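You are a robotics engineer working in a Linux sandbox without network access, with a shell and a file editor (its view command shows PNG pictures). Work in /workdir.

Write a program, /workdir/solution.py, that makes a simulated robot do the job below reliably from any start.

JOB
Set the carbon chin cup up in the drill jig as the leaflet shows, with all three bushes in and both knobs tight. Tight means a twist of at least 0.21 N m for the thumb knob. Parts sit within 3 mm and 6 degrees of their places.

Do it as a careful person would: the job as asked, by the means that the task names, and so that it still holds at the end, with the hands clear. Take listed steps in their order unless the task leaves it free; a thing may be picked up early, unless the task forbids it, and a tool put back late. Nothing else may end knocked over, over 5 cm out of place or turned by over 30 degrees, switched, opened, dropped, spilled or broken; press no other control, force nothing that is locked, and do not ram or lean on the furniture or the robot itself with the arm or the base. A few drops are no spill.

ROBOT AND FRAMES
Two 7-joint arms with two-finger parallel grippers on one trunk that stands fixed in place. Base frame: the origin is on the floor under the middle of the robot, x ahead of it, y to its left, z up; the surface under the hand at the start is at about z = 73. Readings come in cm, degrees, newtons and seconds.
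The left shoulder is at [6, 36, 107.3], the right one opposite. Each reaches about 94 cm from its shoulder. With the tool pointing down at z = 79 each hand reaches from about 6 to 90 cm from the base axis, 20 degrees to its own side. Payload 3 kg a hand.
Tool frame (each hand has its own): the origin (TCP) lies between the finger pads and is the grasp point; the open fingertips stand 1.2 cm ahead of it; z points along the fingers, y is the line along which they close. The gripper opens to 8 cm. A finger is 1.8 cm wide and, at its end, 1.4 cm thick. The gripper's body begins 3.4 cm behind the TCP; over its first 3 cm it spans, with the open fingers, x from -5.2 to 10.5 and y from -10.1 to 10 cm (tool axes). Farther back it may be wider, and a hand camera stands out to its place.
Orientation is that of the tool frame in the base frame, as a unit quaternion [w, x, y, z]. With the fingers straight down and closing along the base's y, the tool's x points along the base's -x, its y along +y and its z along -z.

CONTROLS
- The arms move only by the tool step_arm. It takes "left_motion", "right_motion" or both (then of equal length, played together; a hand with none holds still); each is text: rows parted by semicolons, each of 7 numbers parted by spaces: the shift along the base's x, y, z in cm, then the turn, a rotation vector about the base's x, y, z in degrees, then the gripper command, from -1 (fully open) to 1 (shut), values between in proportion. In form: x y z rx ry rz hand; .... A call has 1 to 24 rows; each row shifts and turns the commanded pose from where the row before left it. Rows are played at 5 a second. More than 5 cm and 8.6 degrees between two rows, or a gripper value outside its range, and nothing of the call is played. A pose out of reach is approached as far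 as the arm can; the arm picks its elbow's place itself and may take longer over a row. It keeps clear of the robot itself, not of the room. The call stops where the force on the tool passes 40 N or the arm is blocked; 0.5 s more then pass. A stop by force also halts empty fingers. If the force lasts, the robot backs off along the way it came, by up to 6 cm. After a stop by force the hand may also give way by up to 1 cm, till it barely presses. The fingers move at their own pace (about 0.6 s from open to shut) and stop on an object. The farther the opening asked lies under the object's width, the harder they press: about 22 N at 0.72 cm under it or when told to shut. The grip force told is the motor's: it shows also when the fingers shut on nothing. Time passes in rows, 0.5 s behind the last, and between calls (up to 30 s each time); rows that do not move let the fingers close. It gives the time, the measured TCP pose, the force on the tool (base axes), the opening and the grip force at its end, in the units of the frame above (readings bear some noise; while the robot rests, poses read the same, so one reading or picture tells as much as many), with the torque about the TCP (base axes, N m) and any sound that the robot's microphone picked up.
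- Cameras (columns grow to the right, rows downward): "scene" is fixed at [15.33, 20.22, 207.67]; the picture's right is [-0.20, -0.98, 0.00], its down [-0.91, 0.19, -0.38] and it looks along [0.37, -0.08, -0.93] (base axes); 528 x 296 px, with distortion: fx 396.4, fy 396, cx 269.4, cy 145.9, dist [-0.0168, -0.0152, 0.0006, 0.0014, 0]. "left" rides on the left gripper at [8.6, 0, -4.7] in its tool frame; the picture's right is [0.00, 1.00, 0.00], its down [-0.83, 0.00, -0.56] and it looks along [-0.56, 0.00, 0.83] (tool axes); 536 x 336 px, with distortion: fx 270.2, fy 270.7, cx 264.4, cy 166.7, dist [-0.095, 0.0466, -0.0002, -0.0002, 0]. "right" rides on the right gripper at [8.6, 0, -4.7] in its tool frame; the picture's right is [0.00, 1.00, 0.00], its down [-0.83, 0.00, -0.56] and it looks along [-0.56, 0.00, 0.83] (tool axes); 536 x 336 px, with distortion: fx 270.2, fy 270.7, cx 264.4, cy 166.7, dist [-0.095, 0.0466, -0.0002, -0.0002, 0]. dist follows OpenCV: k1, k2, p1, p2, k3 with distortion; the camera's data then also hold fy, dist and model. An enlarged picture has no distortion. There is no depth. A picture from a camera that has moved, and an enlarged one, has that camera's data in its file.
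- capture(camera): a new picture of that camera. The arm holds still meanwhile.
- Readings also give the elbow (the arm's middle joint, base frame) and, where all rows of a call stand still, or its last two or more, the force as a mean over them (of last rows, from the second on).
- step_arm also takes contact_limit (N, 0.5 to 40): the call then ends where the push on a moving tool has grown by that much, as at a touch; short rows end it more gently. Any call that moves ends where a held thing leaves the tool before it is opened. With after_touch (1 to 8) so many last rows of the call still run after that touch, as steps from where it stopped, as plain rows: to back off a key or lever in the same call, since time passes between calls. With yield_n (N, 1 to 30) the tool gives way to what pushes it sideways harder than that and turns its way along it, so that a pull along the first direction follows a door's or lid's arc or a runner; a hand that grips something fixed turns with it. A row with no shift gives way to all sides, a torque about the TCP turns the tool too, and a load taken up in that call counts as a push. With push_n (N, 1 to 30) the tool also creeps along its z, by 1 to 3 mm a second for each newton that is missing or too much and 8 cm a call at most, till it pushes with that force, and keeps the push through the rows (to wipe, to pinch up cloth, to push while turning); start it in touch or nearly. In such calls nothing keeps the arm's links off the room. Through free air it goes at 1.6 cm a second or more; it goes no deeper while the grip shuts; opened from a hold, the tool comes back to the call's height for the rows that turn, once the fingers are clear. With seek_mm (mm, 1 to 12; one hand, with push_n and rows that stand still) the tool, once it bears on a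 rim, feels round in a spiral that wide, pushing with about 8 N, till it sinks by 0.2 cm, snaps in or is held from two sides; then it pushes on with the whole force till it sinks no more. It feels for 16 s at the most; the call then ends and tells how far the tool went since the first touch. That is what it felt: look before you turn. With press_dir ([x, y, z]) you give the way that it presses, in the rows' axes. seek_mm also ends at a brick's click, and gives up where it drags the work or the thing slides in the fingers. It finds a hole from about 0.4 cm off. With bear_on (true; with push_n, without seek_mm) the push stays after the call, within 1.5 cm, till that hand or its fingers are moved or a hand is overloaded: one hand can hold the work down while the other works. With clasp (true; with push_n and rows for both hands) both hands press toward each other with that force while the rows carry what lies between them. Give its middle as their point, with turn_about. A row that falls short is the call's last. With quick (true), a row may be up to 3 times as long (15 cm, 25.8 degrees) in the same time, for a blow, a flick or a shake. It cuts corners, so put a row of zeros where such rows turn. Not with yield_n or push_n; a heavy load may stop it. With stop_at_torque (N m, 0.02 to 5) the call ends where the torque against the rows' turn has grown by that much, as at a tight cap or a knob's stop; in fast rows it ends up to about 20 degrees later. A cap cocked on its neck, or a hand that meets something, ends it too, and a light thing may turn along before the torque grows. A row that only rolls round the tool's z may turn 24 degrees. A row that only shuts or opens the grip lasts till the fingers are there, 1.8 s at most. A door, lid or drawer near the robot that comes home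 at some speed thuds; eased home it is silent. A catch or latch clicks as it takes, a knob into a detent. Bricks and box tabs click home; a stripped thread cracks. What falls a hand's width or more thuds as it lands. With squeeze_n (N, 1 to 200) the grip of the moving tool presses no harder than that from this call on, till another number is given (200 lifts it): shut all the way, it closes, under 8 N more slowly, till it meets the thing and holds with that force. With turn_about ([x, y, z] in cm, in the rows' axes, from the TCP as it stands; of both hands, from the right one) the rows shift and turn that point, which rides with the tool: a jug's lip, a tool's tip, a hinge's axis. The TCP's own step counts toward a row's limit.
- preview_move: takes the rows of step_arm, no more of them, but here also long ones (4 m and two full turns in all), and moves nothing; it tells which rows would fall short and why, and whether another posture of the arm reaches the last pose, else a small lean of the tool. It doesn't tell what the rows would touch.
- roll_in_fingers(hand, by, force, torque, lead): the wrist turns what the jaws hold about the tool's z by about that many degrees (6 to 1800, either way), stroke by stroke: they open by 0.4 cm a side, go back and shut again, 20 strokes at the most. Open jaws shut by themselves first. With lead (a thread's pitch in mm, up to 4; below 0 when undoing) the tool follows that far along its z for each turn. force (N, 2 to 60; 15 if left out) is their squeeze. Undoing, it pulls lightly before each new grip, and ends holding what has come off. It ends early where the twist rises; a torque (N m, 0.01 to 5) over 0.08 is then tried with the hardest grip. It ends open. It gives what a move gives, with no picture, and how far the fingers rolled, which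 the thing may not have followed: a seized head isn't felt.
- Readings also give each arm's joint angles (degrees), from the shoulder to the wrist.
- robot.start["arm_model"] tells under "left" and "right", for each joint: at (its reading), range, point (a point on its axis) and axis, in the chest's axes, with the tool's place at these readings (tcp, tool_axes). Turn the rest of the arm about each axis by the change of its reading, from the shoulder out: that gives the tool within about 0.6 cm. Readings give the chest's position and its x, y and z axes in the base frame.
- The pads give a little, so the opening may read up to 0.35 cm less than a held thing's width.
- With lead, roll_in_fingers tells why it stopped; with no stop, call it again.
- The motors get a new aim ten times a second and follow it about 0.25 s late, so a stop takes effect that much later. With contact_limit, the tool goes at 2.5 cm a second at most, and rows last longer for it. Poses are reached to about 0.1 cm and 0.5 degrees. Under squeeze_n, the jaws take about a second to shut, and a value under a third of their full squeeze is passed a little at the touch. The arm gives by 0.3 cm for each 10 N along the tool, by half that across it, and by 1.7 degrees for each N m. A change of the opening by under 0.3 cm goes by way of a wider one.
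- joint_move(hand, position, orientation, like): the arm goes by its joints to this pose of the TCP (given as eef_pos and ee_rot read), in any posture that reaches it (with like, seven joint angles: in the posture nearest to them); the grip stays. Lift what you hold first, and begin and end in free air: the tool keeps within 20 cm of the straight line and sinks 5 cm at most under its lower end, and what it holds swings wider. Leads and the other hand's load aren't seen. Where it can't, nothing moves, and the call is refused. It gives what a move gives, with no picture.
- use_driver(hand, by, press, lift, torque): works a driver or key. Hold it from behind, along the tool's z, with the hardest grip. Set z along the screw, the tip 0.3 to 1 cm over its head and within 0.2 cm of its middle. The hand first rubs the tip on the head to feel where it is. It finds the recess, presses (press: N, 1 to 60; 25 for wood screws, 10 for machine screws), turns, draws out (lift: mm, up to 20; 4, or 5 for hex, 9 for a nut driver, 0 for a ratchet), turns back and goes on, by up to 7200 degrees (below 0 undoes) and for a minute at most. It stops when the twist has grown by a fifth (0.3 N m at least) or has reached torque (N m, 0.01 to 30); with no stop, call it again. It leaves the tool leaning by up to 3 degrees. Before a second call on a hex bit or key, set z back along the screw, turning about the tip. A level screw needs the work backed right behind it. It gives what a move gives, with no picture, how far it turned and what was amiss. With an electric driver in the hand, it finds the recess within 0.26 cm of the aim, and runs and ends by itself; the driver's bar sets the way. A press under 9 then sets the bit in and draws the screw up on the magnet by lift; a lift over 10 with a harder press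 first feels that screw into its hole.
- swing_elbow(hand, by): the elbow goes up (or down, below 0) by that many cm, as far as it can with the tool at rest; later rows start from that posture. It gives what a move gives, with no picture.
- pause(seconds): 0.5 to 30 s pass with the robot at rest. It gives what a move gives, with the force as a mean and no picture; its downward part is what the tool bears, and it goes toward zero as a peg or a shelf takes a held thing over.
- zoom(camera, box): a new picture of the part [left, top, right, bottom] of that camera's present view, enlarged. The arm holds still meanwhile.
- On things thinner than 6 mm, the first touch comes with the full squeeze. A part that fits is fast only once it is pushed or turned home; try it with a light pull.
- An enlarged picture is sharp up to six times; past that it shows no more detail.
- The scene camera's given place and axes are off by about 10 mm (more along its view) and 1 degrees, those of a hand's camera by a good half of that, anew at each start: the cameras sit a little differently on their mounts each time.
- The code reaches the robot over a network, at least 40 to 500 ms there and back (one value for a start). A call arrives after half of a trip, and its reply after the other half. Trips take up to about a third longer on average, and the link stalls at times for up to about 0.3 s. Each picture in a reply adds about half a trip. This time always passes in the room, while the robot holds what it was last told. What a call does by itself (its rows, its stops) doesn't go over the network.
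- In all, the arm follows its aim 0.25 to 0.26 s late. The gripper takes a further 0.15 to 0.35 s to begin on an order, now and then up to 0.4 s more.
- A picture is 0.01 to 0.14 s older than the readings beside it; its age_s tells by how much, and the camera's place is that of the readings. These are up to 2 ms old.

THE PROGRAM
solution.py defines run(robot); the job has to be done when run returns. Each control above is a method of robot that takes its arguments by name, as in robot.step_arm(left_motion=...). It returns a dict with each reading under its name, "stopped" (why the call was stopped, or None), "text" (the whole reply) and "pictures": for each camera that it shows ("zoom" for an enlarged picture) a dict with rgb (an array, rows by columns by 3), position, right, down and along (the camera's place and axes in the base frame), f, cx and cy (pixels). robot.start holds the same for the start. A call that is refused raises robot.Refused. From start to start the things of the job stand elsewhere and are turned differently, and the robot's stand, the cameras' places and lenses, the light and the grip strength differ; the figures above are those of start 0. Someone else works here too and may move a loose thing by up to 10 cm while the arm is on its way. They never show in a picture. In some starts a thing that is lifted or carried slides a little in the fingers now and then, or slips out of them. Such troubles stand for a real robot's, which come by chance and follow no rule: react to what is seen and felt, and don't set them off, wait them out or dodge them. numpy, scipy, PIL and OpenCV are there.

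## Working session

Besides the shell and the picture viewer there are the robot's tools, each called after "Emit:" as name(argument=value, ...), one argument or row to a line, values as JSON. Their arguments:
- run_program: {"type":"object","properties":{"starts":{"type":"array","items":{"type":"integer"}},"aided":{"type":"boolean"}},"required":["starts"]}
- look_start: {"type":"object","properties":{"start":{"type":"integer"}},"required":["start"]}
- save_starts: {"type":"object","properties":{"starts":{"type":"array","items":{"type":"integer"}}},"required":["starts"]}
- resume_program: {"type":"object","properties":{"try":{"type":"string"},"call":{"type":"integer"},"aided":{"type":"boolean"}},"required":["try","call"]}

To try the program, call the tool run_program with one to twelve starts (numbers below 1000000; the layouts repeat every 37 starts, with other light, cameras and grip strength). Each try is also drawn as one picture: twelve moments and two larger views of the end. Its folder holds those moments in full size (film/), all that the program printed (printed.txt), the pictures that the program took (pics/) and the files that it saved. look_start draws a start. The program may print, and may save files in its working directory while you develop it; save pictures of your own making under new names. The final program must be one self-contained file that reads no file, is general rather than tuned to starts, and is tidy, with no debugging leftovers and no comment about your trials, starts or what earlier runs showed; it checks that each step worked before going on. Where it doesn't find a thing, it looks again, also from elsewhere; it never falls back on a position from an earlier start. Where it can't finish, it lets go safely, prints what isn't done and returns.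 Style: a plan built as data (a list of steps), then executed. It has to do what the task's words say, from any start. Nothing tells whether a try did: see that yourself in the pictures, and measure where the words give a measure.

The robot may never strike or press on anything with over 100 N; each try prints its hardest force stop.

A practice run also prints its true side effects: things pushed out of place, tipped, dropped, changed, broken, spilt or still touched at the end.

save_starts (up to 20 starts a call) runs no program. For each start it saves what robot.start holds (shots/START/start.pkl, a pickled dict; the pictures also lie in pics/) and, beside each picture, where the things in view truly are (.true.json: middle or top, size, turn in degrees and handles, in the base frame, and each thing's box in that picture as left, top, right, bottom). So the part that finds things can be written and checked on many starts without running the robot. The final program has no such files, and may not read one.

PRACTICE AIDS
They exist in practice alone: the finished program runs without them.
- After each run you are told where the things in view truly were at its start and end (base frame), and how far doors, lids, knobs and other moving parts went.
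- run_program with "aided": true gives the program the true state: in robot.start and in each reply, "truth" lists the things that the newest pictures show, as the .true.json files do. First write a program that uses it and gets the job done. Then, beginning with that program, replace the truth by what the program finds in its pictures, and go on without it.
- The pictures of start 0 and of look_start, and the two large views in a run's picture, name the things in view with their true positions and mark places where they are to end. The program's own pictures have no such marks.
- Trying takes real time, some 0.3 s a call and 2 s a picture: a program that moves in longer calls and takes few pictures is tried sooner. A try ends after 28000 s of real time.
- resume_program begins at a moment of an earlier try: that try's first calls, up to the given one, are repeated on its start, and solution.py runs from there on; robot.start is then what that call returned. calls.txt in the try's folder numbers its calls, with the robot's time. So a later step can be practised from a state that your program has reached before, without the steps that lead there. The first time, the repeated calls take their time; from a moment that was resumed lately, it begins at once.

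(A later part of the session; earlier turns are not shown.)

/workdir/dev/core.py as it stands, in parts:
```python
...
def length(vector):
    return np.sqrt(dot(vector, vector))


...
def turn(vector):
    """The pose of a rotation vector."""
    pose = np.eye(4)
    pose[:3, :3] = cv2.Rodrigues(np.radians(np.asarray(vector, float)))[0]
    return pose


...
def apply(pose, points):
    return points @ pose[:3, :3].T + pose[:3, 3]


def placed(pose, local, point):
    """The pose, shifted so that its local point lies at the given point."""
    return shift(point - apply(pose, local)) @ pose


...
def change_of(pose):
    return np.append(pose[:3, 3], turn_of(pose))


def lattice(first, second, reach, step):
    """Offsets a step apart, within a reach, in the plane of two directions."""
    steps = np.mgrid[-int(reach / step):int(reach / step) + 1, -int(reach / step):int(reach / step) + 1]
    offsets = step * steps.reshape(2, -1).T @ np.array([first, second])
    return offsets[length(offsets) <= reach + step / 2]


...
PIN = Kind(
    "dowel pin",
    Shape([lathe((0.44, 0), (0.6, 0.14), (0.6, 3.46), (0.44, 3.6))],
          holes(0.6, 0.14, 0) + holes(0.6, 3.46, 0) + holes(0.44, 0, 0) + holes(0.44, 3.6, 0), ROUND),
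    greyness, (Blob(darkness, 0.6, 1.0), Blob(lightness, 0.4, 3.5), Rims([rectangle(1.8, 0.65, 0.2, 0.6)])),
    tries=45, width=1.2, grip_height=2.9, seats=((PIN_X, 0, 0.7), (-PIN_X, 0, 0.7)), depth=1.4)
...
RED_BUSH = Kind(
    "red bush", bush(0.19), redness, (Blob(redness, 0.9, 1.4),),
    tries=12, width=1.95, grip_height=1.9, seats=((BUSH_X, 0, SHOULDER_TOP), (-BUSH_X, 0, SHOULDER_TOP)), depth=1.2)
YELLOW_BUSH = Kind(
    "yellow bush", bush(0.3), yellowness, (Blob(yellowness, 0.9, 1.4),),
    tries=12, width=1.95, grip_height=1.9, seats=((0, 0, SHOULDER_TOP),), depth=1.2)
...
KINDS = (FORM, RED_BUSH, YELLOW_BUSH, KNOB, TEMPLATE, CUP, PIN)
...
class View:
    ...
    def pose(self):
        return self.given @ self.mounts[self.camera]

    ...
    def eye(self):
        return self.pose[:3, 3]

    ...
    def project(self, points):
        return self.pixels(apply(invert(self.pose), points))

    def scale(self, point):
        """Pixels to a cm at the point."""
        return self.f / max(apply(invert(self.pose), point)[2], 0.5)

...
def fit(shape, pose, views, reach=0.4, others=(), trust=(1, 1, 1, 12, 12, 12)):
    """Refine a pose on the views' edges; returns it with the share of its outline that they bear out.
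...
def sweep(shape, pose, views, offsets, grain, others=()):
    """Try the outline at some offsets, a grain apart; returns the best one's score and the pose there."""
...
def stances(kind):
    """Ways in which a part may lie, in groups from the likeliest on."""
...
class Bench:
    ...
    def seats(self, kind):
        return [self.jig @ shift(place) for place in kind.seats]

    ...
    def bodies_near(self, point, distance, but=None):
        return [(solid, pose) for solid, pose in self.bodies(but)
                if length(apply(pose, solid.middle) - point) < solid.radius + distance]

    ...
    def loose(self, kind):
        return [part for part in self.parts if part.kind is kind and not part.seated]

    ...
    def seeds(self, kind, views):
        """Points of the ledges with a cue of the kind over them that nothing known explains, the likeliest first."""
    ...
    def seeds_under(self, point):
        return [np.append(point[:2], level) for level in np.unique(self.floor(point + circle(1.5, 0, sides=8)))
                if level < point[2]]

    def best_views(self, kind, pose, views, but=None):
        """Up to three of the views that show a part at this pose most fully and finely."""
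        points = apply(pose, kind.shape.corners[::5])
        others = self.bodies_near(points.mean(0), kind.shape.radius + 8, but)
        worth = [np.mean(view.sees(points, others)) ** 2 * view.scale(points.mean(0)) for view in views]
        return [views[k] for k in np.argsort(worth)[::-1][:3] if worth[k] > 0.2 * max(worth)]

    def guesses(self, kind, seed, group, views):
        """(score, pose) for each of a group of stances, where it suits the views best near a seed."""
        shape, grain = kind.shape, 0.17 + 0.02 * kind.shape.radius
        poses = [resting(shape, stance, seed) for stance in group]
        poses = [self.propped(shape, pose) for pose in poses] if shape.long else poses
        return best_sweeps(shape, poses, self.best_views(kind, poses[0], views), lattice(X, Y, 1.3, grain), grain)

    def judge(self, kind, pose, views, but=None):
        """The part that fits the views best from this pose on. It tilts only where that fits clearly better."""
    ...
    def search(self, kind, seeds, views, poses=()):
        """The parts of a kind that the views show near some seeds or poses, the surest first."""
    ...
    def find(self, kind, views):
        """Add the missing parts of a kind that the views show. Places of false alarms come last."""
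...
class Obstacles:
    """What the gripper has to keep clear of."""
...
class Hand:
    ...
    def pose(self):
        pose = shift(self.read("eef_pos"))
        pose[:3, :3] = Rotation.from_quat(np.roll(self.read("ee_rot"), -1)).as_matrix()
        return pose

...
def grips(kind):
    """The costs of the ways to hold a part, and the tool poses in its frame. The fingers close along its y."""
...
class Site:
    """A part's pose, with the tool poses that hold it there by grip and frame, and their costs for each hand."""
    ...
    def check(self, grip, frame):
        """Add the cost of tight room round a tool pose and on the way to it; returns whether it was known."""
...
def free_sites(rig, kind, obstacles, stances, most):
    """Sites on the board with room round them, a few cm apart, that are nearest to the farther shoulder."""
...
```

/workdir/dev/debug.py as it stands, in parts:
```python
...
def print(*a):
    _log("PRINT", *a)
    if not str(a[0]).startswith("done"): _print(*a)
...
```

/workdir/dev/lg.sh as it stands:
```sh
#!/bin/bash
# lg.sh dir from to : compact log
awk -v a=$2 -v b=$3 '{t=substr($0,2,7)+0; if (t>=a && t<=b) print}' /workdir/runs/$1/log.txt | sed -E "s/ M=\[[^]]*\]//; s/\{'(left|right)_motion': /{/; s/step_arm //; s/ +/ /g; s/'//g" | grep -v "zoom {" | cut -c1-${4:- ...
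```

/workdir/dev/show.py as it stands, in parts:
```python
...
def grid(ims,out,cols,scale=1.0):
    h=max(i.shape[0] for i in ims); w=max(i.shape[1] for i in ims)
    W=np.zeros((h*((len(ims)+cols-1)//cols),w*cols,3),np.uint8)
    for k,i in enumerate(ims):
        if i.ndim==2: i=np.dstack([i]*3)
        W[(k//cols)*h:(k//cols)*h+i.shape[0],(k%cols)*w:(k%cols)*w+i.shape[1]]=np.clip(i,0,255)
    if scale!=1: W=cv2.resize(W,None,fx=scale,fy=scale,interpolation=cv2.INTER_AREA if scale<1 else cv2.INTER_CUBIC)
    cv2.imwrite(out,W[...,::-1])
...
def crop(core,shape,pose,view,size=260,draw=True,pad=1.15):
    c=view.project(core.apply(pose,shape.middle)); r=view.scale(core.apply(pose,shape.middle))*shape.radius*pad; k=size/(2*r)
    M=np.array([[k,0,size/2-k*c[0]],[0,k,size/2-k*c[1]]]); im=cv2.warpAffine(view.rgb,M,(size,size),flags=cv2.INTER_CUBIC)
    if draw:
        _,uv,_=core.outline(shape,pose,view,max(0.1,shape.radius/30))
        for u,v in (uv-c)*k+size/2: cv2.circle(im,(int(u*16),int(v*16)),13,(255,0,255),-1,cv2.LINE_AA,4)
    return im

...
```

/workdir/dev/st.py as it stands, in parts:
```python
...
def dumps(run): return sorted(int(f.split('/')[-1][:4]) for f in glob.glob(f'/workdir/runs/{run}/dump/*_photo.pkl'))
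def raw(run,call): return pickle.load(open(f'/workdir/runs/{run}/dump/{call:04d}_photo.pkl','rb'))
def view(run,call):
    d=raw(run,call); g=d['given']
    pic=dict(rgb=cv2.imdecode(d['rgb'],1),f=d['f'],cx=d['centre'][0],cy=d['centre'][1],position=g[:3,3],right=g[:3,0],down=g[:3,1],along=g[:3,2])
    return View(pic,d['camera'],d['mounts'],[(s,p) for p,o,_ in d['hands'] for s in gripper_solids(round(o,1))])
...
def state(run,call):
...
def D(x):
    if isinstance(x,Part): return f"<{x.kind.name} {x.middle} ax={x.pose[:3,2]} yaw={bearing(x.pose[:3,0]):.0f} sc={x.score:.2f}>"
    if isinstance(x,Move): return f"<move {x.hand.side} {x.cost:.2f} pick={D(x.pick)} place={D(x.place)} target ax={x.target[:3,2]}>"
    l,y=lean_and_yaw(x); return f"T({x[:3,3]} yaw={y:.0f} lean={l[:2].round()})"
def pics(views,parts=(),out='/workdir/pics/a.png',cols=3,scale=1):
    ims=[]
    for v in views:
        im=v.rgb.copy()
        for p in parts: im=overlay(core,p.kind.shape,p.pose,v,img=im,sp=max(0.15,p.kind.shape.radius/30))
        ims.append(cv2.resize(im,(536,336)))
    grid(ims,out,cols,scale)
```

```bash
cd /workdir; cat > /tmp/a.py <<'EOF'
from st import *
for run,call,kind,seat_ in (('016_start2',343,RED_BUSH,1),('016_start15',298,YELLOW_BUSH,0),('016_start15',dumps('016_start15')[-1],YELLOW_BUSH,0)):
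    call=min(dumps(run),key=lambda c:abs(c-call))
    rig=state(run,call); b=rig.bench
    if not b.loose(kind):
        t=[t for t in rig.truth if TN.get(t['name']) is kind][0]
        b.parts.append(b.search(kind,b.seeds_under(np.array(t['centre'])),[view(run,c) for c in dumps(run)[-2:]])[0])
    part=b.loose(kind)[0]; print(run,D(part))
    ob=Obstacles(b,part); S=Site(rig,kind,part.pose,ob); E=Site(rig,kind,b.seats(kind)[seat_],ob)
    U=free_sites(rig,kind,ob,[np.eye(4)],3)
    G=grips(kind)
    rel=np.array([np.degrees(np.arctan2(g[0,2],-g[2,2])) for g in G[1]]).round()
    for s in [S,E]+U:
        for g in range(len(rel)):
            if abs(rel[g])<=95 and abs(rel[g])>=30:
                for f in np.nonzero(np.isfinite(s.costs[:,g]).any(0))[0]: s.check(g,f)
    print('sites',[u.pose[:3,3] for u in U])
    for r in sorted(set(rel)):
        if 30<=abs(r)<=95:
            m=rel==r
            print(int(r),m.sum(),*[(s.costs[:,m].min(2)+G[0][m]).min(1) for s in [S,E]+U])
EOF
dev/py /tmp/a.py
```

```text
016_start2 <red bush [ 55.19 -32.74  73.83] ax=[-0.28  0.96 -0.01] yaw=-86 sc=0.71>
sites [array([49.27,  0.01, 73.99]), array([49.29,  6.01, 73.99]), array([59.25, -6.02, 73.99])]
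-95 12 [ inf 2.87] [inf inf] [inf inf] [inf inf] [inf inf]
-90 12 [inf inf] [inf inf] [inf inf] [inf inf] [inf inf]
-85 12 [inf inf] [inf inf] [inf inf] [inf inf] [inf inf]
-80 12 [inf inf] [inf inf] [inf inf] [inf inf] [inf inf]
-75 12 [inf inf] [inf inf] [inf inf] [inf inf] [inf inf]
-70 12 [inf inf] [inf inf] [9.41 9.4 ] [9.61 9.24] [inf inf]
-65 12 [inf inf] [inf inf] [6.41 6.39] [6.62 6.22] [inf inf]
-60 12 [inf inf] [7.06 8.67] [5.17 5.15] [5.39 4.96] [6.97 5.79]
-55 12 [inf inf] [6.88 7.41] [4.03 4.1 ] [4.14 4.21] [4.99 4.07]
-50 12 [inf inf] [5.68 6.16] [3.2  3.49] [3.31 3.35] [3.86 3.23]
-45 12 [inf inf] [4.91 5.55] [2.77 3.04] [2.88 2.9 ] [3.14 2.63]
-40 12 [inf inf] [4.29 5.39] [2.06 2.61] [2.74 2.47] [2.46 2.24]
-35 12 [inf inf] [3.9  4.67] [1.7  2.19] [2.36 2.06] [1.88 1.88]
-30 12 [inf inf] [3.63 3.73] [1.37 1.78] [1.94 1.66] [1.5  1.54]
30 12 [inf inf] [3.94 4.01] [ inf 3.49] [inf 4.6] [ inf 1.74]
35 12 [inf inf] [4.69 4.48] [ inf 4.76] [inf inf] [ inf 2.13]
40 12 [inf inf] [5.48 4.98] [inf inf] [inf inf] [ inf 3.96]
45 12 [ inf 6.96] [6.18 5.33] [inf inf] [inf inf] [inf inf]
50 12 [ inf 4.84] [inf  6.] [inf inf] [inf inf] [inf inf]
55 12 [ inf 4.38] [ inf 7.19] [inf inf] [inf inf] [inf inf]
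60 12 [ inf 3.92] [ inf 7.73] [inf inf] [inf inf] [inf inf]
65 12 [ inf 3.54] [ inf 7.67] [inf inf] [inf inf] [inf inf]
70 12 [ inf 3.52] [inf inf] [inf inf] [inf inf] [inf inf]
75 12 [ inf 3.26] [inf inf] [inf inf] [inf inf] [inf inf]
80 12 [ inf 2.95] [inf inf] [inf inf] [inf inf] [inf inf]
85 12 [inf inf] [inf inf] [inf inf] [inf inf] [inf inf]
90 12 [inf inf] [inf inf] [inf inf] [inf inf] [inf inf]
95 12 [ inf 2.46] [inf inf] [inf inf] [inf inf] [inf inf]
016_start15 <yellow bush [53.82  5.13 74.98] ax=[ 0.67  0.74 -0.  ] yaw=-132 sc=0.78>
sites [array([54.25, -0.94, 73.98]), array([54.25,  5.06, 73.98]), array([54.24, -6.94, 73.98])]
-95 12 [inf inf] [inf inf] [inf inf] [inf inf] [inf inf]
-90 12 [inf inf] [inf inf] [inf inf] [inf inf] [inf inf]
-85 12 [inf inf] [inf inf] [inf inf] [inf inf] [inf inf]
-80 12 [inf inf] [inf inf] [inf inf] [inf inf] [inf inf]
-75 12 [inf inf] [inf inf] [inf inf] [inf inf] [inf inf]
-70 12 [inf inf] [8.17  inf] [9.48 9.54] [9.68  inf] [ inf 9.75]
-65 12 [inf inf] [ 8.33 10.08] [6.46 6.52] [6.67  inf] [ inf 6.75]
-60 12 [inf inf] [7.72 9.25] [5.21 5.28] [5.44 5.76] [6.33 5.51]
-55 12 [inf inf] [6.2  8.51] [4.14 4.17] [4.25 4.42] [4.32 4.43]
-50 12 [inf inf] [5.47 5.92] [3.5  3.54] [3.66 3.77] [3.16 3.72]
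-45 12 [inf inf] [5.2  5.83] [3.03 3.08] [3.2  3.27] [2.68 3.25]
-40 12 [inf inf] [4.99 5.2 ] [2.59 2.63] [2.74 2.78] [2.26 2.8 ]
-35 12 [inf inf] [4.11 4.66] [2.16 2.2 ] [2.3  2.21] [1.87 2.35]
-30 12 [inf inf] [3.61 3.95] [1.74 1.78] [1.88 1.66] [1.5  1.92]
30 12 [inf inf] [3.85 4.25] [4.76 4.89] [5.76 4.52] [3.87 4.29]
35 12 [inf inf] [5.01 5.21] [inf inf] [inf inf] [5.33 4.23]
40 12 [inf inf] [4.82 5.46] [inf inf] [inf inf] [ inf 6.53]
45 12 [inf inf] [6.5  6.03] [inf inf] [inf inf] [inf inf]
50 12 [inf inf] [ inf 5.79] [inf inf] [inf inf] [inf inf]
55 12 [inf inf] [ inf 7.23] [inf inf] [inf inf] [inf inf]
60 12 [inf inf] [ inf 7.94] [inf inf] [inf inf] [inf inf]
65 12 [inf inf] [ inf 8.64] [inf inf] [inf inf] [inf inf]
70 12 [inf inf] [inf inf] [inf inf] [inf inf] [inf inf]
75 12 [inf inf] [inf inf] [inf inf] [inf inf] [inf inf]
80 12 [inf inf] [inf inf] [inf inf] [inf inf] [inf inf]
85 12 [inf inf] [inf inf] [inf inf] [inf inf] [inf inf]
90 12 [inf inf] [inf inf] [inf inf] [inf inf] [inf inf]
95 12 [inf inf] [inf inf] [inf inf] [inf inf] [inf inf]
016_start15 <yellow bush [55.7   3.46 75.  ] ax=[ 0.67  0.74 -0.  ] yaw=-132 sc=0.70>
sites [array([54.25, -0.94, 73.98]), array([54.25,  5.06, 73.98]), array([54.24, -6.94, 73.98])]
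-95 12 [inf inf] [inf inf] [inf inf] [inf inf] [inf inf]
-90 12 [inf inf] [inf inf] [inf inf] [inf inf] [inf inf]
-85 12 [inf inf] [inf inf] [inf inf] [inf inf] [inf inf]
-80 12 [inf inf] [inf inf] [inf inf] [inf inf] [inf inf]
-75 12 [inf inf] [inf inf] [inf inf] [inf inf] [inf inf]
-70 12 [inf inf] [8.17  inf] [9.48 9.54] [9.68  inf] [ inf 9.75]
-65 12 [inf inf] [ 8.33 10.08] [6.46 6.52] [6.67  inf] [ inf 6.75]
-60 12 [inf inf] [7.72 9.25] [5.21 5.28] [5.44 5.76] [6.33 5.51]
-55 12 [inf inf] [6.2  8.51] [4.14 4.17] [4.25 4.42] [4.32 4.43]
-50 12 [inf inf] [5.47 5.92] [3.5  3.54] [3.66 3.77] [3.16 3.72]
-45 12 [inf inf] [5.2  5.83] [3.03 3.08] [3.2  3.27] [2.68 3.25]
-40 12 [inf inf] [4.99 5.2 ] [2.59 2.63] [2.74 2.78] [2.26 2.8 ]
-35 12 [inf inf] [4.11 4.66] [2.16 2.2 ] [2.3  2.21] [1.87 2.35]
-30 12 [inf inf] [3.61 3.95] [1.74 1.78] [1.88 1.66] [1.5  1.92]
30 12 [inf inf] [3.85 4.25] [4.76 4.89] [5.76 4.52] [3.87 4.29]
35 12 [inf inf] [5.01 5.21] [inf inf] [inf inf] [5.33 4.23]
40 12 [inf inf] [4.82 5.46] [inf inf] [inf inf] [ inf 6.53]
45 12 [inf inf] [6.5  6.03] [inf inf] [inf inf] [inf inf]
50 12 [inf inf] [ inf 5.79] [inf inf] [inf inf] [inf inf]
55 12 [inf inf] [ inf 7.23] [inf inf] [inf inf] [inf inf]
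60 12 [inf inf] [ inf 7.94] [inf inf] [inf inf] [inf inf]
65 12 [inf inf] [ inf 8.64] [inf inf] [inf inf] [inf inf]
70 12 [inf inf] [inf inf] [inf inf] [inf inf] [inf inf]
75 12 [inf inf] [inf inf] [inf inf] [inf inf] [inf inf]
80 12 [inf inf] [inf inf] [inf inf] [inf inf] [inf inf]
85 12 [inf inf] [inf inf] [inf inf] [inf inf] [inf inf]
90 12 [inf inf] [inf inf] [inf inf] [inf inf] [inf inf]
95 12 [inf inf] [inf inf] [inf inf] [inf inf] [inf inf]
```

```bash
cd /workdir; grep -n "PRINT\|> survey\|< inspect\|> inspect\|! inspect\|found <dowel" runs/016_start17/log.txt | sed -E 's/ +/ /g' | cut -c1-170 | head -24; dev/lg.sh 016_start17 570 600 230 | grep -v "pic \|loose_part\|< search\|! \|sits" | head -20; echo ====18;  dev/lg.sh 016_start18 1050 1130 230 | grep -v "pic \|loose_part\|< search\|! \|sits\|> travel" | grep "pick_up\|inspect\|g=2\|PRINT\|found"
```

```text
47:[ 57.9 # 37] PRINT done: jig found
50:[ 57.9 # 37] > survey False
95:[ 85.6 # 65] found <dowel pin mid=[68.86 48.03 75.8 ] tilt=0 yaw=-0 sc=0.56 err=[-0.04 0.03 -0. ] ttilt=0 tyaw=69.0>
96:[ 85.6 # 65] found <dowel pin mid=[68.86 48.83 74.75] tilt=90 yaw=-90 sc=0.37 err=[-0.04 0.83 -1.05] ttilt=0 tyaw=69.0>
98:[ 85.6 # 65] > inspect <dowel pin mid=[68.86 48.03 75.8 ] tilt=0 yaw=-0 sc=0.56 err=[-0.04 0.03 -0. ] ttilt=0 tyaw=69.0> [left, right]
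107:[ 122.6 # 71] < inspect [<dowel pin mid=[68.9 47.98 75.85] tilt=0 yaw=-0 sc=0.75 err=[ 0. -0.02 0.05] ttilt=0 tyaw=69.0>, [V, V]] cpu=1.1
147:[ 159.9 # 93] PRINT done: left dowel pin into the base
151:[ 159.9 # 93] > inspect <dowel pin mid=[68.86 48.83 74.75] tilt=90 yaw=-90 sc=0.37 err=[-0.44 30.43 -1.75] ttilt=0 tyaw=39.0> [left, right]
180:[ 187.2 # 109] ! inspect: the dowel pin is not where it was seen
182:[ 187.2 # 109] PRINT right dowel pin into the base: the dowel pin is not where it was seen
186:[ 187.2 # 109] > survey False
226:[ 223.7 # 139] found <dowel pin mid=[69.25 18.43 76.56] tilt=0 yaw=90 sc=0.70 err=[-0.05 0.03 0.06] ttilt=0 tyaw=39.0>
235:[ 223.7 # 139] found <dowel pin mid=[65.93 30.62 76.13] tilt=92 yaw=180 sc=0.36 err=[-3.37 12.22 -0.37] ttilt=0 tyaw=39.0>
237:[ 223.7 # 139] > inspect <dowel pin mid=[65.93 30.62 76.13] tilt=92 yaw=180 sc=0.36 err=[-3.37 12.22 -0.37] ttilt=0 tyaw=39.0> [left, right]
264:[ 271.0 # 154] found <dowel pin mid=[54.84 -0.81 75.88] tilt=0 yaw=-0 sc=0.58 err=[-0.06 0.09 0.08] ttilt=0 tyaw=-91.0>
265:[ 271.0 # 154] ! inspect: the dowel pin is not where it was seen
267:[ 271.0 # 154] PRINT right dowel pin into the base: the dowel pin is not where it was seen
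272:[ 271.0 # 154] > inspect <dowel pin mid=[54.84 -0.81 75.88] tilt=0 yaw=-0 sc=0.58 err=[-0.06 0.09 0.08] ttilt=0 tyaw=-91.0> [left, right]
281:[ 283.3 # 160] < inspect [<dowel pin mid=[54.91 -0.92 75.92] tilt=0 yaw=0 sc=0.71 err=[ 0.01 -0.02 0.12] ttilt=0 tyaw=-91.0>, [V, V]] cpu=2.3
323:[ 321.4 # 183] PRINT done: right dowel pin into the base
327:[ 321.4 # 183] > inspect <green form mid=[81.69 47.43 76.15] tilt=0 yaw=84 sc=0.78 err=[-0.01 -0.07 0.05] ttilt=0 tyaw=-96.0> [left, right]
338:[ 333.6 # 190] < inspect [<green form mid=[81.7 47.45 76.18] tilt=0 yaw=84 sc=0.80 err=[ 0. -0.05 0.08] ttilt=0 tyaw=-96.0>, [V, V]] cpu=1.6
380:[ 375.5 # 214] PRINT done: form over the pins
384:[ 375.5 # 214] > inspect <chin cup mid=[56.29 40.08 75.56] tilt=0 yaw=123 sc=0.69 err=[-0.01 -0.02 0.06] ttilt=0 tyaw=-56.0> [left, right]
[ 575.7 # 329] . {18} T([ 54.07 -32.14 100.06] yaw=-0 lean=[ 0. -0.]) w=7.99 g=0 F=[ 0.3 0. -0.4] q=[ 4 -6 1 137 0 49 4] 
[ 575.7 # 330] > travel left T([ 55.61 -17.87 86.64] yaw=-75 lean=[-2. -0.])
[ 579.2 # 331] . {13} T([ 55.67 -17.72 86.68] yaw=-75 lean=[-2. -1.]) w=8.01 g=0 F=[ 0.3 -0.2 0. ] q=[ 29 48 24 81 -21 54 -17] 
[ 579.2 # 333] . NO REACH left [T([ 53.66 -19.82 86.64] yaw=-15 lean=[-0. -2.])]
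[ 579.2 # 334] . NO REACH left [T([ 53.57 -20.53 86.64] yaw=0 lean=[ 0. -2.])]
[ 579.2 # 335] > travel left T([ 51.44 -19.22 85.82] yaw=-15 lean=[ -4. -13.])
[ 583.1 # 336] . {12} T([ 51.42 -19.07 85.9 ] yaw=-15 lean=[ -4. -13.]) w=8.01 g=0 F=[ 0.2 -0.2 -0.5] q=[ 65 40 -15 97 2 32 38] 
[ 583.1 # 337] < inspect [<yellow bush mid=[ 56.32 -20.54 75.32] tilt=0 yaw=-0 sc=0.77 err=[ 0.02 -0.04 0.12] ttilt=0 tyaw=25.0>, [V, V]] cpu=2.0
[ 583.1 # 338] . NO REACH left [T([ 56.26 -20.51 82.77] yaw=-30 lean=[-2. -4.]), T([ 56.26 -20.51 76.77] yaw=-30 lean=[-2. -4.]), T([ 56.26 -20.51 86.77] yaw=-30 lean=[-2. -4.]), T([69.28 12.02 91.73] yaw=-75 lean=[-5. -1.]), T([6
[ 583.1 # 339] . NO REACH left [T([ 56.32 -20.54 82.77] yaw=-150 lean=[ 0. -0.]), T([ 56.32 -20.54 76.77] yaw=-150 lean=[ 0. -0.]), T([ 56.32 -20.54 86.77] yaw=-150 lean=[ 0. -0.]), T([69.29 11.95 91.74] yaw=-90 lean=[ 0. -0.]), T
[ 583.1 # 340] . NO REACH left [T([ 56.32 -20.54 82.77] yaw=-135 lean=[ 0. -0.]), T([ 56.32 -20.54 76.77] yaw=-135 lean=[ 0. -0.]), T([ 56.32 -20.54 86.77] yaw=-135 lean=[ 0. -0.]), T([69.29 11.95 91.74] yaw=-60 lean=[ 0. -0.]), T
[ 583.1 # 341] . NO REACH left [T([ 56.32 -20.54 82.77] yaw=-165 lean=[ 0. -0.]), T([ 56.32 -20.54 76.77] yaw=-165 lean=[ 0. -0.]), T([ 56.32 -20.54 86.77] yaw=-165 lean=[ 0. -0.]), T([69.29 11.95 91.74] yaw=-105 lean=[ 0. -0.]), 
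[ 583.1 # 342] . NO REACH left [T([ 56.25 -20.53 82.77] yaw=-15 lean=[-1. -5.]), T([ 56.25 -20.53 76.77] yaw=-15 lean=[-1. -5.]), T([ 56.25 -20.53 86.77] yaw=-15 lean=[-1. -5.]), T([69.33 12.01 91.73] yaw=-120 lean=[-4. 3.]), T([6
[ 583.1 # 342] > travel left T([ 54. 55.95 100. ] yaw=0 lean=[ 0. -0.])
[ 591.4 # 343] . {24} T([ 51.39 -19.03 90.42] yaw=-15 lean=[ -4. -13.]) w=8.01 g=0 F=[-0.9 0. 0.5] q=[ 65 36 -16 98 1 37 38] 
[ 591.4 # 343] PRINT yellow bush into the template: was refused: row 1 steps farther than a row can; nothing moved
[ 591.4 # 343] > recover
[ 591.4 # 343] > seat yellow bush P([69.29 11.95 81.04] yaw=90.0 tilt=0)
[ 591.4 # 343] > inspect <yellow bush mid=[ 56.32 -20.54 75.32] tilt=0 yaw=-0 sc=0.77 err=[ 0.02 -0.04 0.12] ttilt=0 tyaw=25.0> [left, right]
[ 591.4 # 344] > travel left T([ 55.61 -17.88 86.7 ] yaw=-75 lean=[-2. -0.])
====18
[ 1070.3 # 415] . {1} T([ 63.01 -24.43 74.97] yaw=-48 lean=[37. 33.]) w=3.23 g=25 F=[-0.4 0.6 -0.1] q=[-3 55 5 87 32 78 31] 
[ 1072.0 # 416] . {4} T([ 62.99 -24.49 77.86] yaw=-48 lean=[37. 33.]) w=2.56 g=25 F=[-0.6 0.3 -0.7] q=[-3 51 5 89 32 79 32] 
[ 1072.0 # 416] PRINT right knob on its stud: the thumb knob left the fingers
[ 1095.9 # 429] found <thumb knob mid=[ 61.07 -22.62 73.99] tilt=5 yaw=-16 sc=0.67 err=[ 0.07 -0.02 -0.11] ttilt=0 tyaw=-106.0>
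[ 1095.9 # 429] > inspect <thumb knob mid=[ 61.07 -22.62 73.99] tilt=5 yaw=-16 sc=0.67 err=[ 0.07 -0.02 -0.11] ttilt=0 tyaw=-106.0> [right, left]
[ 1111.8 # 435] < inspect [<thumb knob mid=[ 60.98 -22.65 74.05] tilt=1 yaw=-15 sc=0.69 err=[-0.02 -0.05 -0.05] ttilt=0 tyaw=-106.0>, [V, V]] cpu=1.8
[ 1111.8 # 436] > pick_up <thumb knob mid=[ 60.98 -22.65 74.05] tilt=1 yaw=-15 sc=0.69 err=[-0.02 -0.05 -0.05] ttilt=0 tyaw=-106.0> [V, V] <move right cost=1.68 pick=T([ 60.98 -22.59 74.8 ] yaw=93 lean=[-10. -0.]) place=T([69.22 7
[ 1127.8 # 442] . {1} T([ 60.94 -22.65 74.69] yaw=93 lean=[-11. -0.]) w=3.24 g=25 F=[-0.8 0.7 -1.1] q=[ 10 37 4 118 -27 29 -55] 
[ 1129.5 # 443] . {4} T([ 61.01 -22.56 77.78] yaw=93 lean=[-11. -0.]) w=3.24 g=25 F=[ 0.5 0.4 -0.3] q=[ 9 33 5 119 -26 32 -56] 
```

```bash
cd /workdir; cat > /tmp/a.py <<'EOF'
from st import *
ims=[]
for run,P,lo,hi in (('016_start17',np.array([54.9,-0.9,75.8]),38,66),('016_start6',np.array([54.9,18.7,75.8]),38,70)):
    C=[c for c in dumps(run) if lo<c<=hi]; V=[view(run,c) for c in C]; rig=state(run,C[-1]); b=rig.bench
    pose=placed(np.eye(4),PIN.shape.middle,P)
    for k in KINDS[:-1]: b.find(k,V)
    S=b.seeds(PIN,V); d=[length((s-P)[:2]) for s in S]; print(run,C,len(S),'rank',np.argsort(d)[:3],np.sort(d)[:3], [S[i] for i in np.argsort(d)[:2]])
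    B=b.best_views(PIN,pose,V); print([V.index(v) for v in B]); p=b.judge(PIN,pose,B); print(D(p))
    i=int(np.argmin(d)); print([(round(s,2),apply(q,PIN.shape.middle)) for s,q in b.guesses(PIN,S[i],stances(PIN)[0],V)[:2]])
    for v in B: ims+= [crop(core,PIN.shape,pose,v,draw=False,pad=2),crop(core,PIN.shape,p.pose,v,pad=2)]
grid(ims,'/workdir/pics/a.png',6)
EOF
dev/py /tmp/a.py
```

```text
016_start17 [40, 43, 46, 49, 53, 56, 59, 62, 65] 1142 rank [21 49 45] [0.2  0.2  0.65] [array([55.04, -1.05, 73.04]), array([55.04, -1.05, 74.04])]
[0, 1, 4]
<dowel pin [54.88 -0.92 75.8 ] ax=[-0. -0.  1.] yaw=0 sc=0.66>
[(np.float64(0.35), array([54.83, -0.84, 74.84]))]
016_start6 [40, 43, 46, 49, 52, 56, 59, 62, 65, 68] 1175 rank [ 21  66 320] [0.09 0.34 0.77] [array([54.99, 18.72, 73.02]), array([55.24, 18.72, 74.02])]
[7, 0, 8]
<dowel pin [54.81 18.69 75.83] ax=[ 0. -0.  1.] yaw=-0 sc=0.66>
[(np.float64(0.34), array([54.78, 18.51, 74.82]))]
```

View /workdir/pics/a.png

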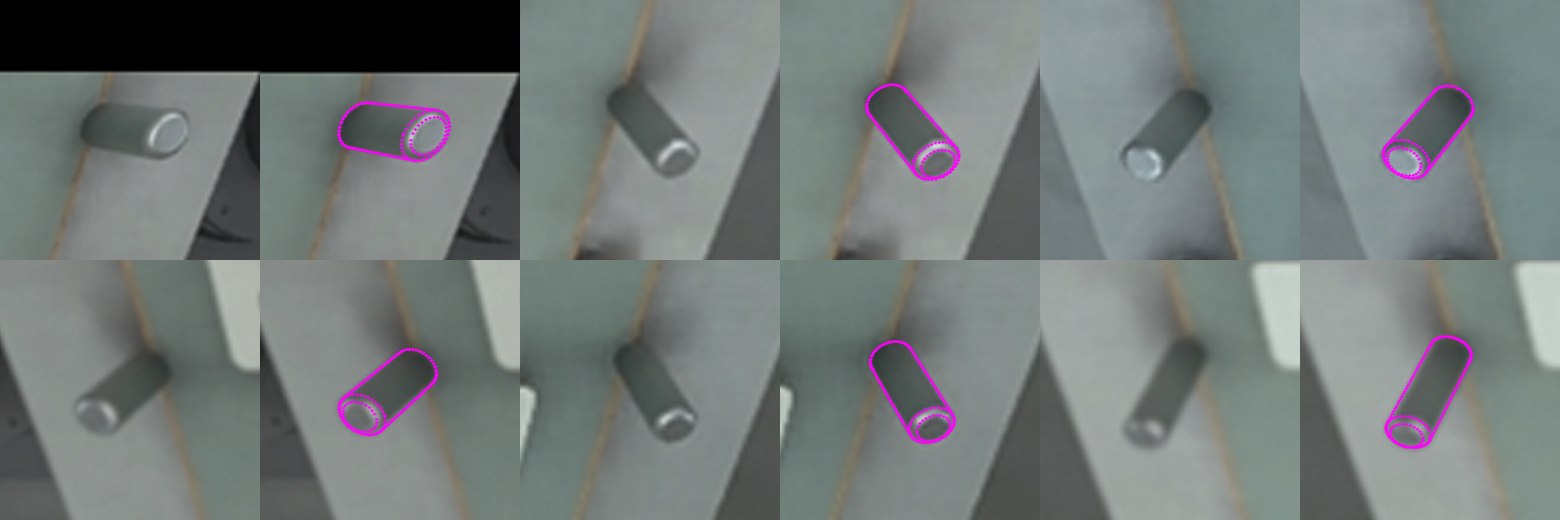

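```bash
cd /workdir; cat > dev/t_res.py <<'EOF'
from st import *
for run in sys.argv[1:]:
    R={}
    for c in dumps(run):
        d=raw(run,c)
        if d['jig'] is None or d['f']<500 or any(l for _,_,l in d['hands']): continue
        v=view(run,c); rig=state(run,c)
        for t in d['truth']:
            k=TN.get(t['name'])
            if k is None or k.shape.long or t['tilt']>1: continue
            P=np.array(t['centre']); uv=v.project(P)
            if length(uv-np.array(v.rgb.shape[1::-1])/2)>25: continue
            pose=placed(turn(t['yaw']*Z),k.shape.middle,P)
            r,dn,al=v.pose[:3,:3].T
            others=[(s,p) for s,p in rig.bench.bodies_near(P,10) if length(apply(p,s.middle)-P)>1.2]
            _,q=sweep(k.shape,pose,[v],lattice(r,dn,.4,.05),.08,others)
            q,s=fit(k.shape,q,[v],0.1,others,trust=(.3,.3,.3,.2,.2,10))
            if s<.6: continue
            m=apply(q,k.shape.middle); e=(v.project(m)-uv)/v.scale(P); dist=length(P-v.eye)
            R.setdefault((v.camera,'near' if dist<17 else 'mid' if dist<26 else 'far'),[]).append([*e,dist])
    print(run,{c:change_of(m) for c,m in d['mounts'].items()})
    for k in sorted(R): a=np.array(R[k]); print('  ',k,len(a),'mean',a.mean(0),'sd',a.std(0)[:2])
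EOF
dev/py dev/t_res.py 016_start2 016_start11 016_start15 016_start17 016_start18
```

```text
016_start2 {'left': array([ 0.49,  0.54, -1.57, -0.4 ,  0.06,  0.57]), 'right': array([ 0.08, -0.2 ,  1.7 , -0.16, -0.23, -0.05])}
   ('right', 'far') 2 mean [ 0.02  0.05 35.57] sd [0.05 0.02]
   ('right', 'mid') 2 mean [ 0.09 -0.06 18.15] sd [0.03 0.01]
   ('right', 'near') 2 mean [ 0.05 -0.03 13.55] sd [0.04 0.02]
016_start11 {'left': array([ 0.07,  0.46,  0.43, -0.56,  0.15,  0.14]), 'right': array([ 0.19, -0.59,  1.32,  0.06, -0.53,  0.41])}
   ('right', 'far') 6 mean [-0.04  0.02 35.84] sd [0.03 0.03]
016_start15 {'left': array([ 0.1 ,  0.49, -1.43, -0.2 , -0.01, -0.19]), 'right': array([-0.15,  0.29,  0.44, -0.39,  0.29,  0.73])}
016_start17 {'left': array([-0.25,  0.75, -0.18,  0.06,  0.5 ,  0.05]), 'right': array([-0.64,  0.03,  0.57,  0.18,  0.09, -0.33])}
   ('right', 'far') 3 mean [ 0.04  0.07 36.9 ] sd [0.03 0.01]
016_start18 {'left': array([-0.08,  0.24,  0.13, -0.12,  0.25, -0.01]), 'right': array([ 0.57,  0.26, -0.09, -0.33,  0.17,  0.45])}
   ('left', 'far') 1 mean [-0.02 -0.07 36.64] sd [0. 0.]
   ('left', 'mid') 10 mean [ 0.04  0.01 19.46] sd [0.01 0.03]
   ('left', 'near') 8 mean [ 0.04  0.03 14.87] sd [0.02 0.03]
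```

```bash
cd /workdir; sed -i 's/\/2)>25: continue/\/2)>130: continue/' dev/t_res.py; dev/py dev/t_res.py 016_start2 016_start11 016_start15 016_start17 016_start18 012_start1 012_start7 2>&1 | cut -c1-150
```

```text
016_start2 {'left': array([ 0.49,  0.54, -1.57, -0.4 ,  0.06,  0.57]), 'right': array([ 0.08, -0.2 ,  1.7 , -0.16, -0.23, -0.05])}
   ('left', 'far') 1 mean [-0.02  0.01 38.42] sd [0. 0.]
   ('left', 'mid') 13 mean [ 0.04  0.07 19.64] sd [0.01 0.03]
   ('left', 'near') 3 mean [ 0.04  0.07 16.56] sd [0.02 0.03]
   ('right', 'far') 5 mean [ 0.01  0.05 35.87] sd [0.03 0.01]
   ('right', 'mid') 2 mean [ 0.09 -0.06 18.15] sd [0.03 0.01]
   ('right', 'near') 2 mean [ 0.05 -0.03 13.55] sd [0.04 0.02]
016_start11 {'left': array([ 0.07,  0.46,  0.43, -0.56,  0.15,  0.14]), 'right': array([ 0.19, -0.59,  1.32,  0.06, -0.53,  0.41])}
   ('left', 'mid') 17 mean [ 0.07  0.07 19.56] sd [0.02 0.02]
   ('left', 'near') 11 mean [ 0.07  0.09 14.53] sd [0.03 0.02]
   ('right', 'far') 8 mean [-0.04  0.02 36.71] sd [0.03 0.02]
016_start15 {'left': array([ 0.1 ,  0.49, -1.43, -0.2 , -0.01, -0.19]), 'right': array([-0.15,  0.29,  0.44, -0.39,  0.29,  0.73])}
   ('left', 'far') 1 mean [ 0.   -0.07 38.48] sd [0. 0.]
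   ('left', 'mid') 6 mean [ 0.   -0.01 19.85] sd [0.02 0.01]
   ('left', 'near') 2 mean [-0.02  0.04 16.47] sd [0.03 0.04]
   ('right', 'far') 3 mean [-0.08  0.06 35.32] sd [0.19 0.09]
   ('right', 'mid') 1 mean [ 0.06  0.06 19.54] sd [0. 0.]
   ('right', 'near') 1 mean [ 0.04  0.08 14.52] sd [0. 0.]
016_start17 {'left': array([-0.25,  0.75, -0.18,  0.06,  0.5 ,  0.05]), 'right': array([-0.64,  0.03,  0.57,  0.18,  0.09, -0.33])}
   ('left', 'mid') 18 mean [-0.01  0.09 19.84] sd [0.02 0.03]
   ('left', 'near') 6 mean [-0.    0.09 15.25] sd [0.03 0.02]
   ('right', 'far') 3 mean [ 0.04  0.07 36.9 ] sd [0.03 0.01]
016_start18 {'left': array([-0.08,  0.24,  0.13, -0.12,  0.25, -0.01]), 'right': array([ 0.57,  0.26, -0.09, -0.33,  0.17,  0.45])}
   ('left', 'far') 1 mean [-0.02 -0.07 36.64] sd [0. 0.]
   ('left', 'mid') 13 mean [ 0.03  0.01 19.6 ] sd [0.01 0.03]
   ('left', 'near') 10 mean [ 0.04  0.04 14.82] sd [0.03 0.02]
   ('right', 'far') 7 mean [ 0.02 -0.03 37.88] sd [0.04 0.02]
   ('right', 'mid') 1 mean [ 0.01 -0.06 20.17] sd [0. 0.]
   ('right', 'near') 1 mean [ 0.14 -0.04 15.67] sd [0. 0.]
012_start1 {'left': array([ 0.61, -0.04,  0.57, -0.29,  0.23, -0.41]), 'right': array([-0.1 ,  0.12,  0.74, -0.62,  0.27, -0.2 ])}
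   ('left', 'far') 6 mean [ 0.01  0.07 35.68] sd [0.03 0.01]
   ('left', 'mid') 6 mean [-0.01  0.09 19.13] sd [0.01 0.03]
   ('left', 'near') 4 mean [-0.01  0.06 14.66] sd [0.02 0.01]
   ('right', 'far') 4 mean [ 0.05  0.02 38.37] sd [0.03 0.01]
   ('right', 'mid') 10 mean [-0.01 -0.01 19.18] sd [0.04 0.02]
   ('right', 'near') 7 mean [-0.02 -0.01 14.99] sd [0.03 0.02]
012_start7 {'left': array([ 0.24,  0.29, -0.1 ,  0.89, -0.17,  0.2 ]), 'right': array([ 0.11, -0.2 , -0.78,  0.37, -0.09, -0.1 ])}
   ('left', 'far') 3 mean [ 0.03 -0.01 37.19] sd [0.03 0.03]
   ('left', 'mid') 8 mean [ 0.09  0.02 19.64] sd [0.04 0.02]
   ('left', 'near') 6 mean [ 0.11  0.05 15.52] sd [0.03 0.03]
   ('right', 'far') 5 mean [-0.03  0.02 38.02] sd [0.02 0.01]
   ('right', 'mid') 4 mean [ 0.   0.  20.8] sd [0.03 0.08]
   ('right', 'near') 4 mean [-0.01  0.03 15.97] sd [0.03 0.06]
```

```bash
cd /workdir; ls; wc -l src/*.py; cat dev/build.sh; cat src/10_geometry.py
```

```text
dev
pics
runs
shots
solution.py
src
start0
  193 src/10_geometry.py
   88 src/15_cues.py
  134 src/20_kit.py
  219 src/30_vision.py
  237 src/40_bench.py
  250 src/50_arms.py
  153 src/60_planning.py
  363 src/70_skills.py
   67 src/80_plan.py
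 1704 total
#!/bin/bash
# build.sh [final]
cd /workdir; cat src/*.py > dev/core.py
if [ "$1" = final ]; then cp dev/core.py solution.py; else cat dev/core.py dev/debug.py > solution.py; fi
from collections import Counter
from contextlib import suppress
from dataclasses import dataclass, replace
from functools import cache, cached_property
from itertools import islice

import cv2
import numpy as np
from scipy import ndimage
from scipy.spatial import ConvexHull
from scipy.spatial.transform import Rotation

# ---------------------------------------------------------------------------
# Geometry. Lengths are in cm, angles in degrees, poses are 4 x 4 matrices.
# ---------------------------------------------------------------------------

X, Y, Z = np.eye(3)
ROUND = 24


def dot(first, second):
    return np.einsum("...k,...k->...", first, second)


def length(vector):
    return np.sqrt(dot(vector, vector))


def unit(vector):
    return vector / np.maximum(length(vector), 1e-9)[..., None]


def shift(*offset):
    pose = np.eye(4)
    pose[:3, 3] = np.ravel(offset)
    return pose


def turn(vector):
    """The pose of a rotation vector."""
    pose = np.eye(4)
    pose[:3, :3] = cv2.Rodrigues(np.radians(np.asarray(vector, float)))[0]
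    return pose


def turn_of(pose):
    return Rotation.from_matrix(pose[:3, :3]).as_rotvec(degrees=True)


def angle(first, second):
    return np.degrees(np.arccos(np.clip(dot(unit(first), unit(second)), -1, 1)))


def swing(start, end):
    """The shortest rotation vector that takes one direction to another."""
    axis = np.cross(start, end)
    if length(axis) < 1e-6:
        axis = np.cross(start, X if abs(start[0]) < 0.9 else Y)
    return unit(axis) * angle(start, end)


def bearing(vector):
    return np.degrees(np.arctan2(vector[1], vector[0]))


def invert(pose):
    inverse = np.eye(4)
    inverse[:3, :3] = pose[:3, :3].T
    inverse[:3, 3] = -pose[:3, 3] @ pose[:3, :3]
    return inverse


def apply(pose, points):
    return points @ pose[:3, :3].T + pose[:3, 3]


def placed(pose, local, point):
    """The pose, shifted so that its local point lies at the given point."""
    return shift(point - apply(pose, local)) @ pose


def nudged(pose, change):
    """The pose after a shift and a turn in its own axes."""
    return pose @ shift(change[:3]) @ turn(change[3:])


def change_of(pose):
    return np.append(pose[:3, 3], turn_of(pose))


def lattice(first, second, reach, step):
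    """Offsets a step apart, within a reach, in the plane of two directions."""
    steps = np.mgrid[-int(reach / step):int(reach / step) + 1, -int(reach / step):int(reach / step) + 1]
    offsets = step * steps.reshape(2, -1).T @ np.array([first, second])
    return offsets[length(offsets) <= reach + step / 2]


def oval(half_x, half_y, z, x=0.0, sides=32):
    arc = np.linspace(0, 2 * np.pi, sides, endpoint=False)
    return np.stack([x + half_x * np.cos(arc), half_y * np.sin(arc), np.full(sides, z)], 1)


def circle(radius, z, x=0.0, sides=20):
    return oval(radius, radius, z, x, sides)


def rectangle(half_x, half_y, corner, z, x=0.0, y=0.0):
    quarters = [(1, 1), (-1, 1), (-1, -1), (1, -1)]
    return np.array([[x + sx * (half_x - corner) + corner * np.cos(arc),
                      y + sy * (half_y - corner) + corner * np.sin(arc), z]
                     for k, (sx, sy) in enumerate(quarters)
                     for arc in (k + np.linspace(0, 1, 4)) * np.pi / 2])


def box(xs, ys, zs):
    return np.array([[x, y, z] for x in xs for y in ys for z in zs], float)


def along_loops(loops, spacing):
    """Evenly spaced points along closed loops, and the loops' directions there."""
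    starts = np.vstack(loops)
    sides = np.vstack([part for loop in loops for part in (loop[1:], loop[:1])]) - starts
    lengths = length(sides) + 1e-9
    ends = np.cumsum(lengths)
    along = np.arange(spacing / 2, ends[-1], spacing)
    side = np.searchsorted(ends, along)
    ahead = sides[side] / lengths[side, None]
    return starts[side] + ahead * (lengths[side] - ends[side] + along)[:, None], ahead


class Body:
    """The bounds of a set of corners."""

    def __init__(self, corners):
        self.corners = corners
        self.size = np.ptp(corners, axis=0)
        self.middle = corners.min(0) + self.size / 2
        self.radius = length(corners - self.middle).max()


class Solid(Body):
    """A convex body round some sets of points."""

    def __init__(self, *point_sets):
        super().__init__(np.vstack(point_sets))
        self.hull = ConvexHull(self.corners)
        planes = np.unique(self.hull.equations.round(4), axis=0).astype(np.float32)
        self.normals, self.offsets = planes[:, :3], planes[:, 3:]

    def beyond_faces(self, points):
        return self.normals @ points.reshape(-1, 3).T.astype(np.float32) + self.offsets

    def distance(self, points):
        """How far the points lie outside at the least; negative inside."""
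        return self.beyond_faces(points).max(0)

    def hides(self, points, eye):
        """Which of the points the body hides from the eye."""
        start, end = self.beyond_faces(points) + 0.015, self.beyond_faces(eye)
        meets = start / (start - end + 1e-9)
        entry = (meets * (start > 0)).max(0)
        leave = np.where((start <= 0) & (end > 0), meets, 1).min(0)
        return (entry < leave) & ~((start > 0) & (end > 0)).any(0)

    @cached_property
    def skin(self):
        """Points all over the surface."""
        points, step = [self.corners], max(0.4, self.radius / 25)
        for a, b, c in self.corners[self.hull.simplices]:
            count = int(length(np.array([b - a, c - b, a - c])).max() / step * 1.5) + 2
            u, v = np.meshgrid(*[np.linspace(0, 1, count)] * 2)
            inside = u + v <= 1.0001
            points.append(a + np.outer(u[inside], b - a) + np.outer(v[inside], c - a))
        points = np.vstack(points)
        return points[np.unique(np.round(points / step), axis=0, return_index=True)[1]]


class Shape(Body):
    """Convex solids with the rims that show on them.

    z is up from the underside, and the shape looks the same after each of so many spins round it.
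    """

    def __init__(self, solids, rims=(), spins=2):
        super().__init__(np.vstack([solid.corners for solid in solids]))
        self.solids, self.rims, self.spins = solids, list(rims), spins
        self.long, self.round = spins == 2, spins == ROUND

    @cached_property
    def skin(self):
        return np.vstack([solid.skin for solid in self.solids])
```

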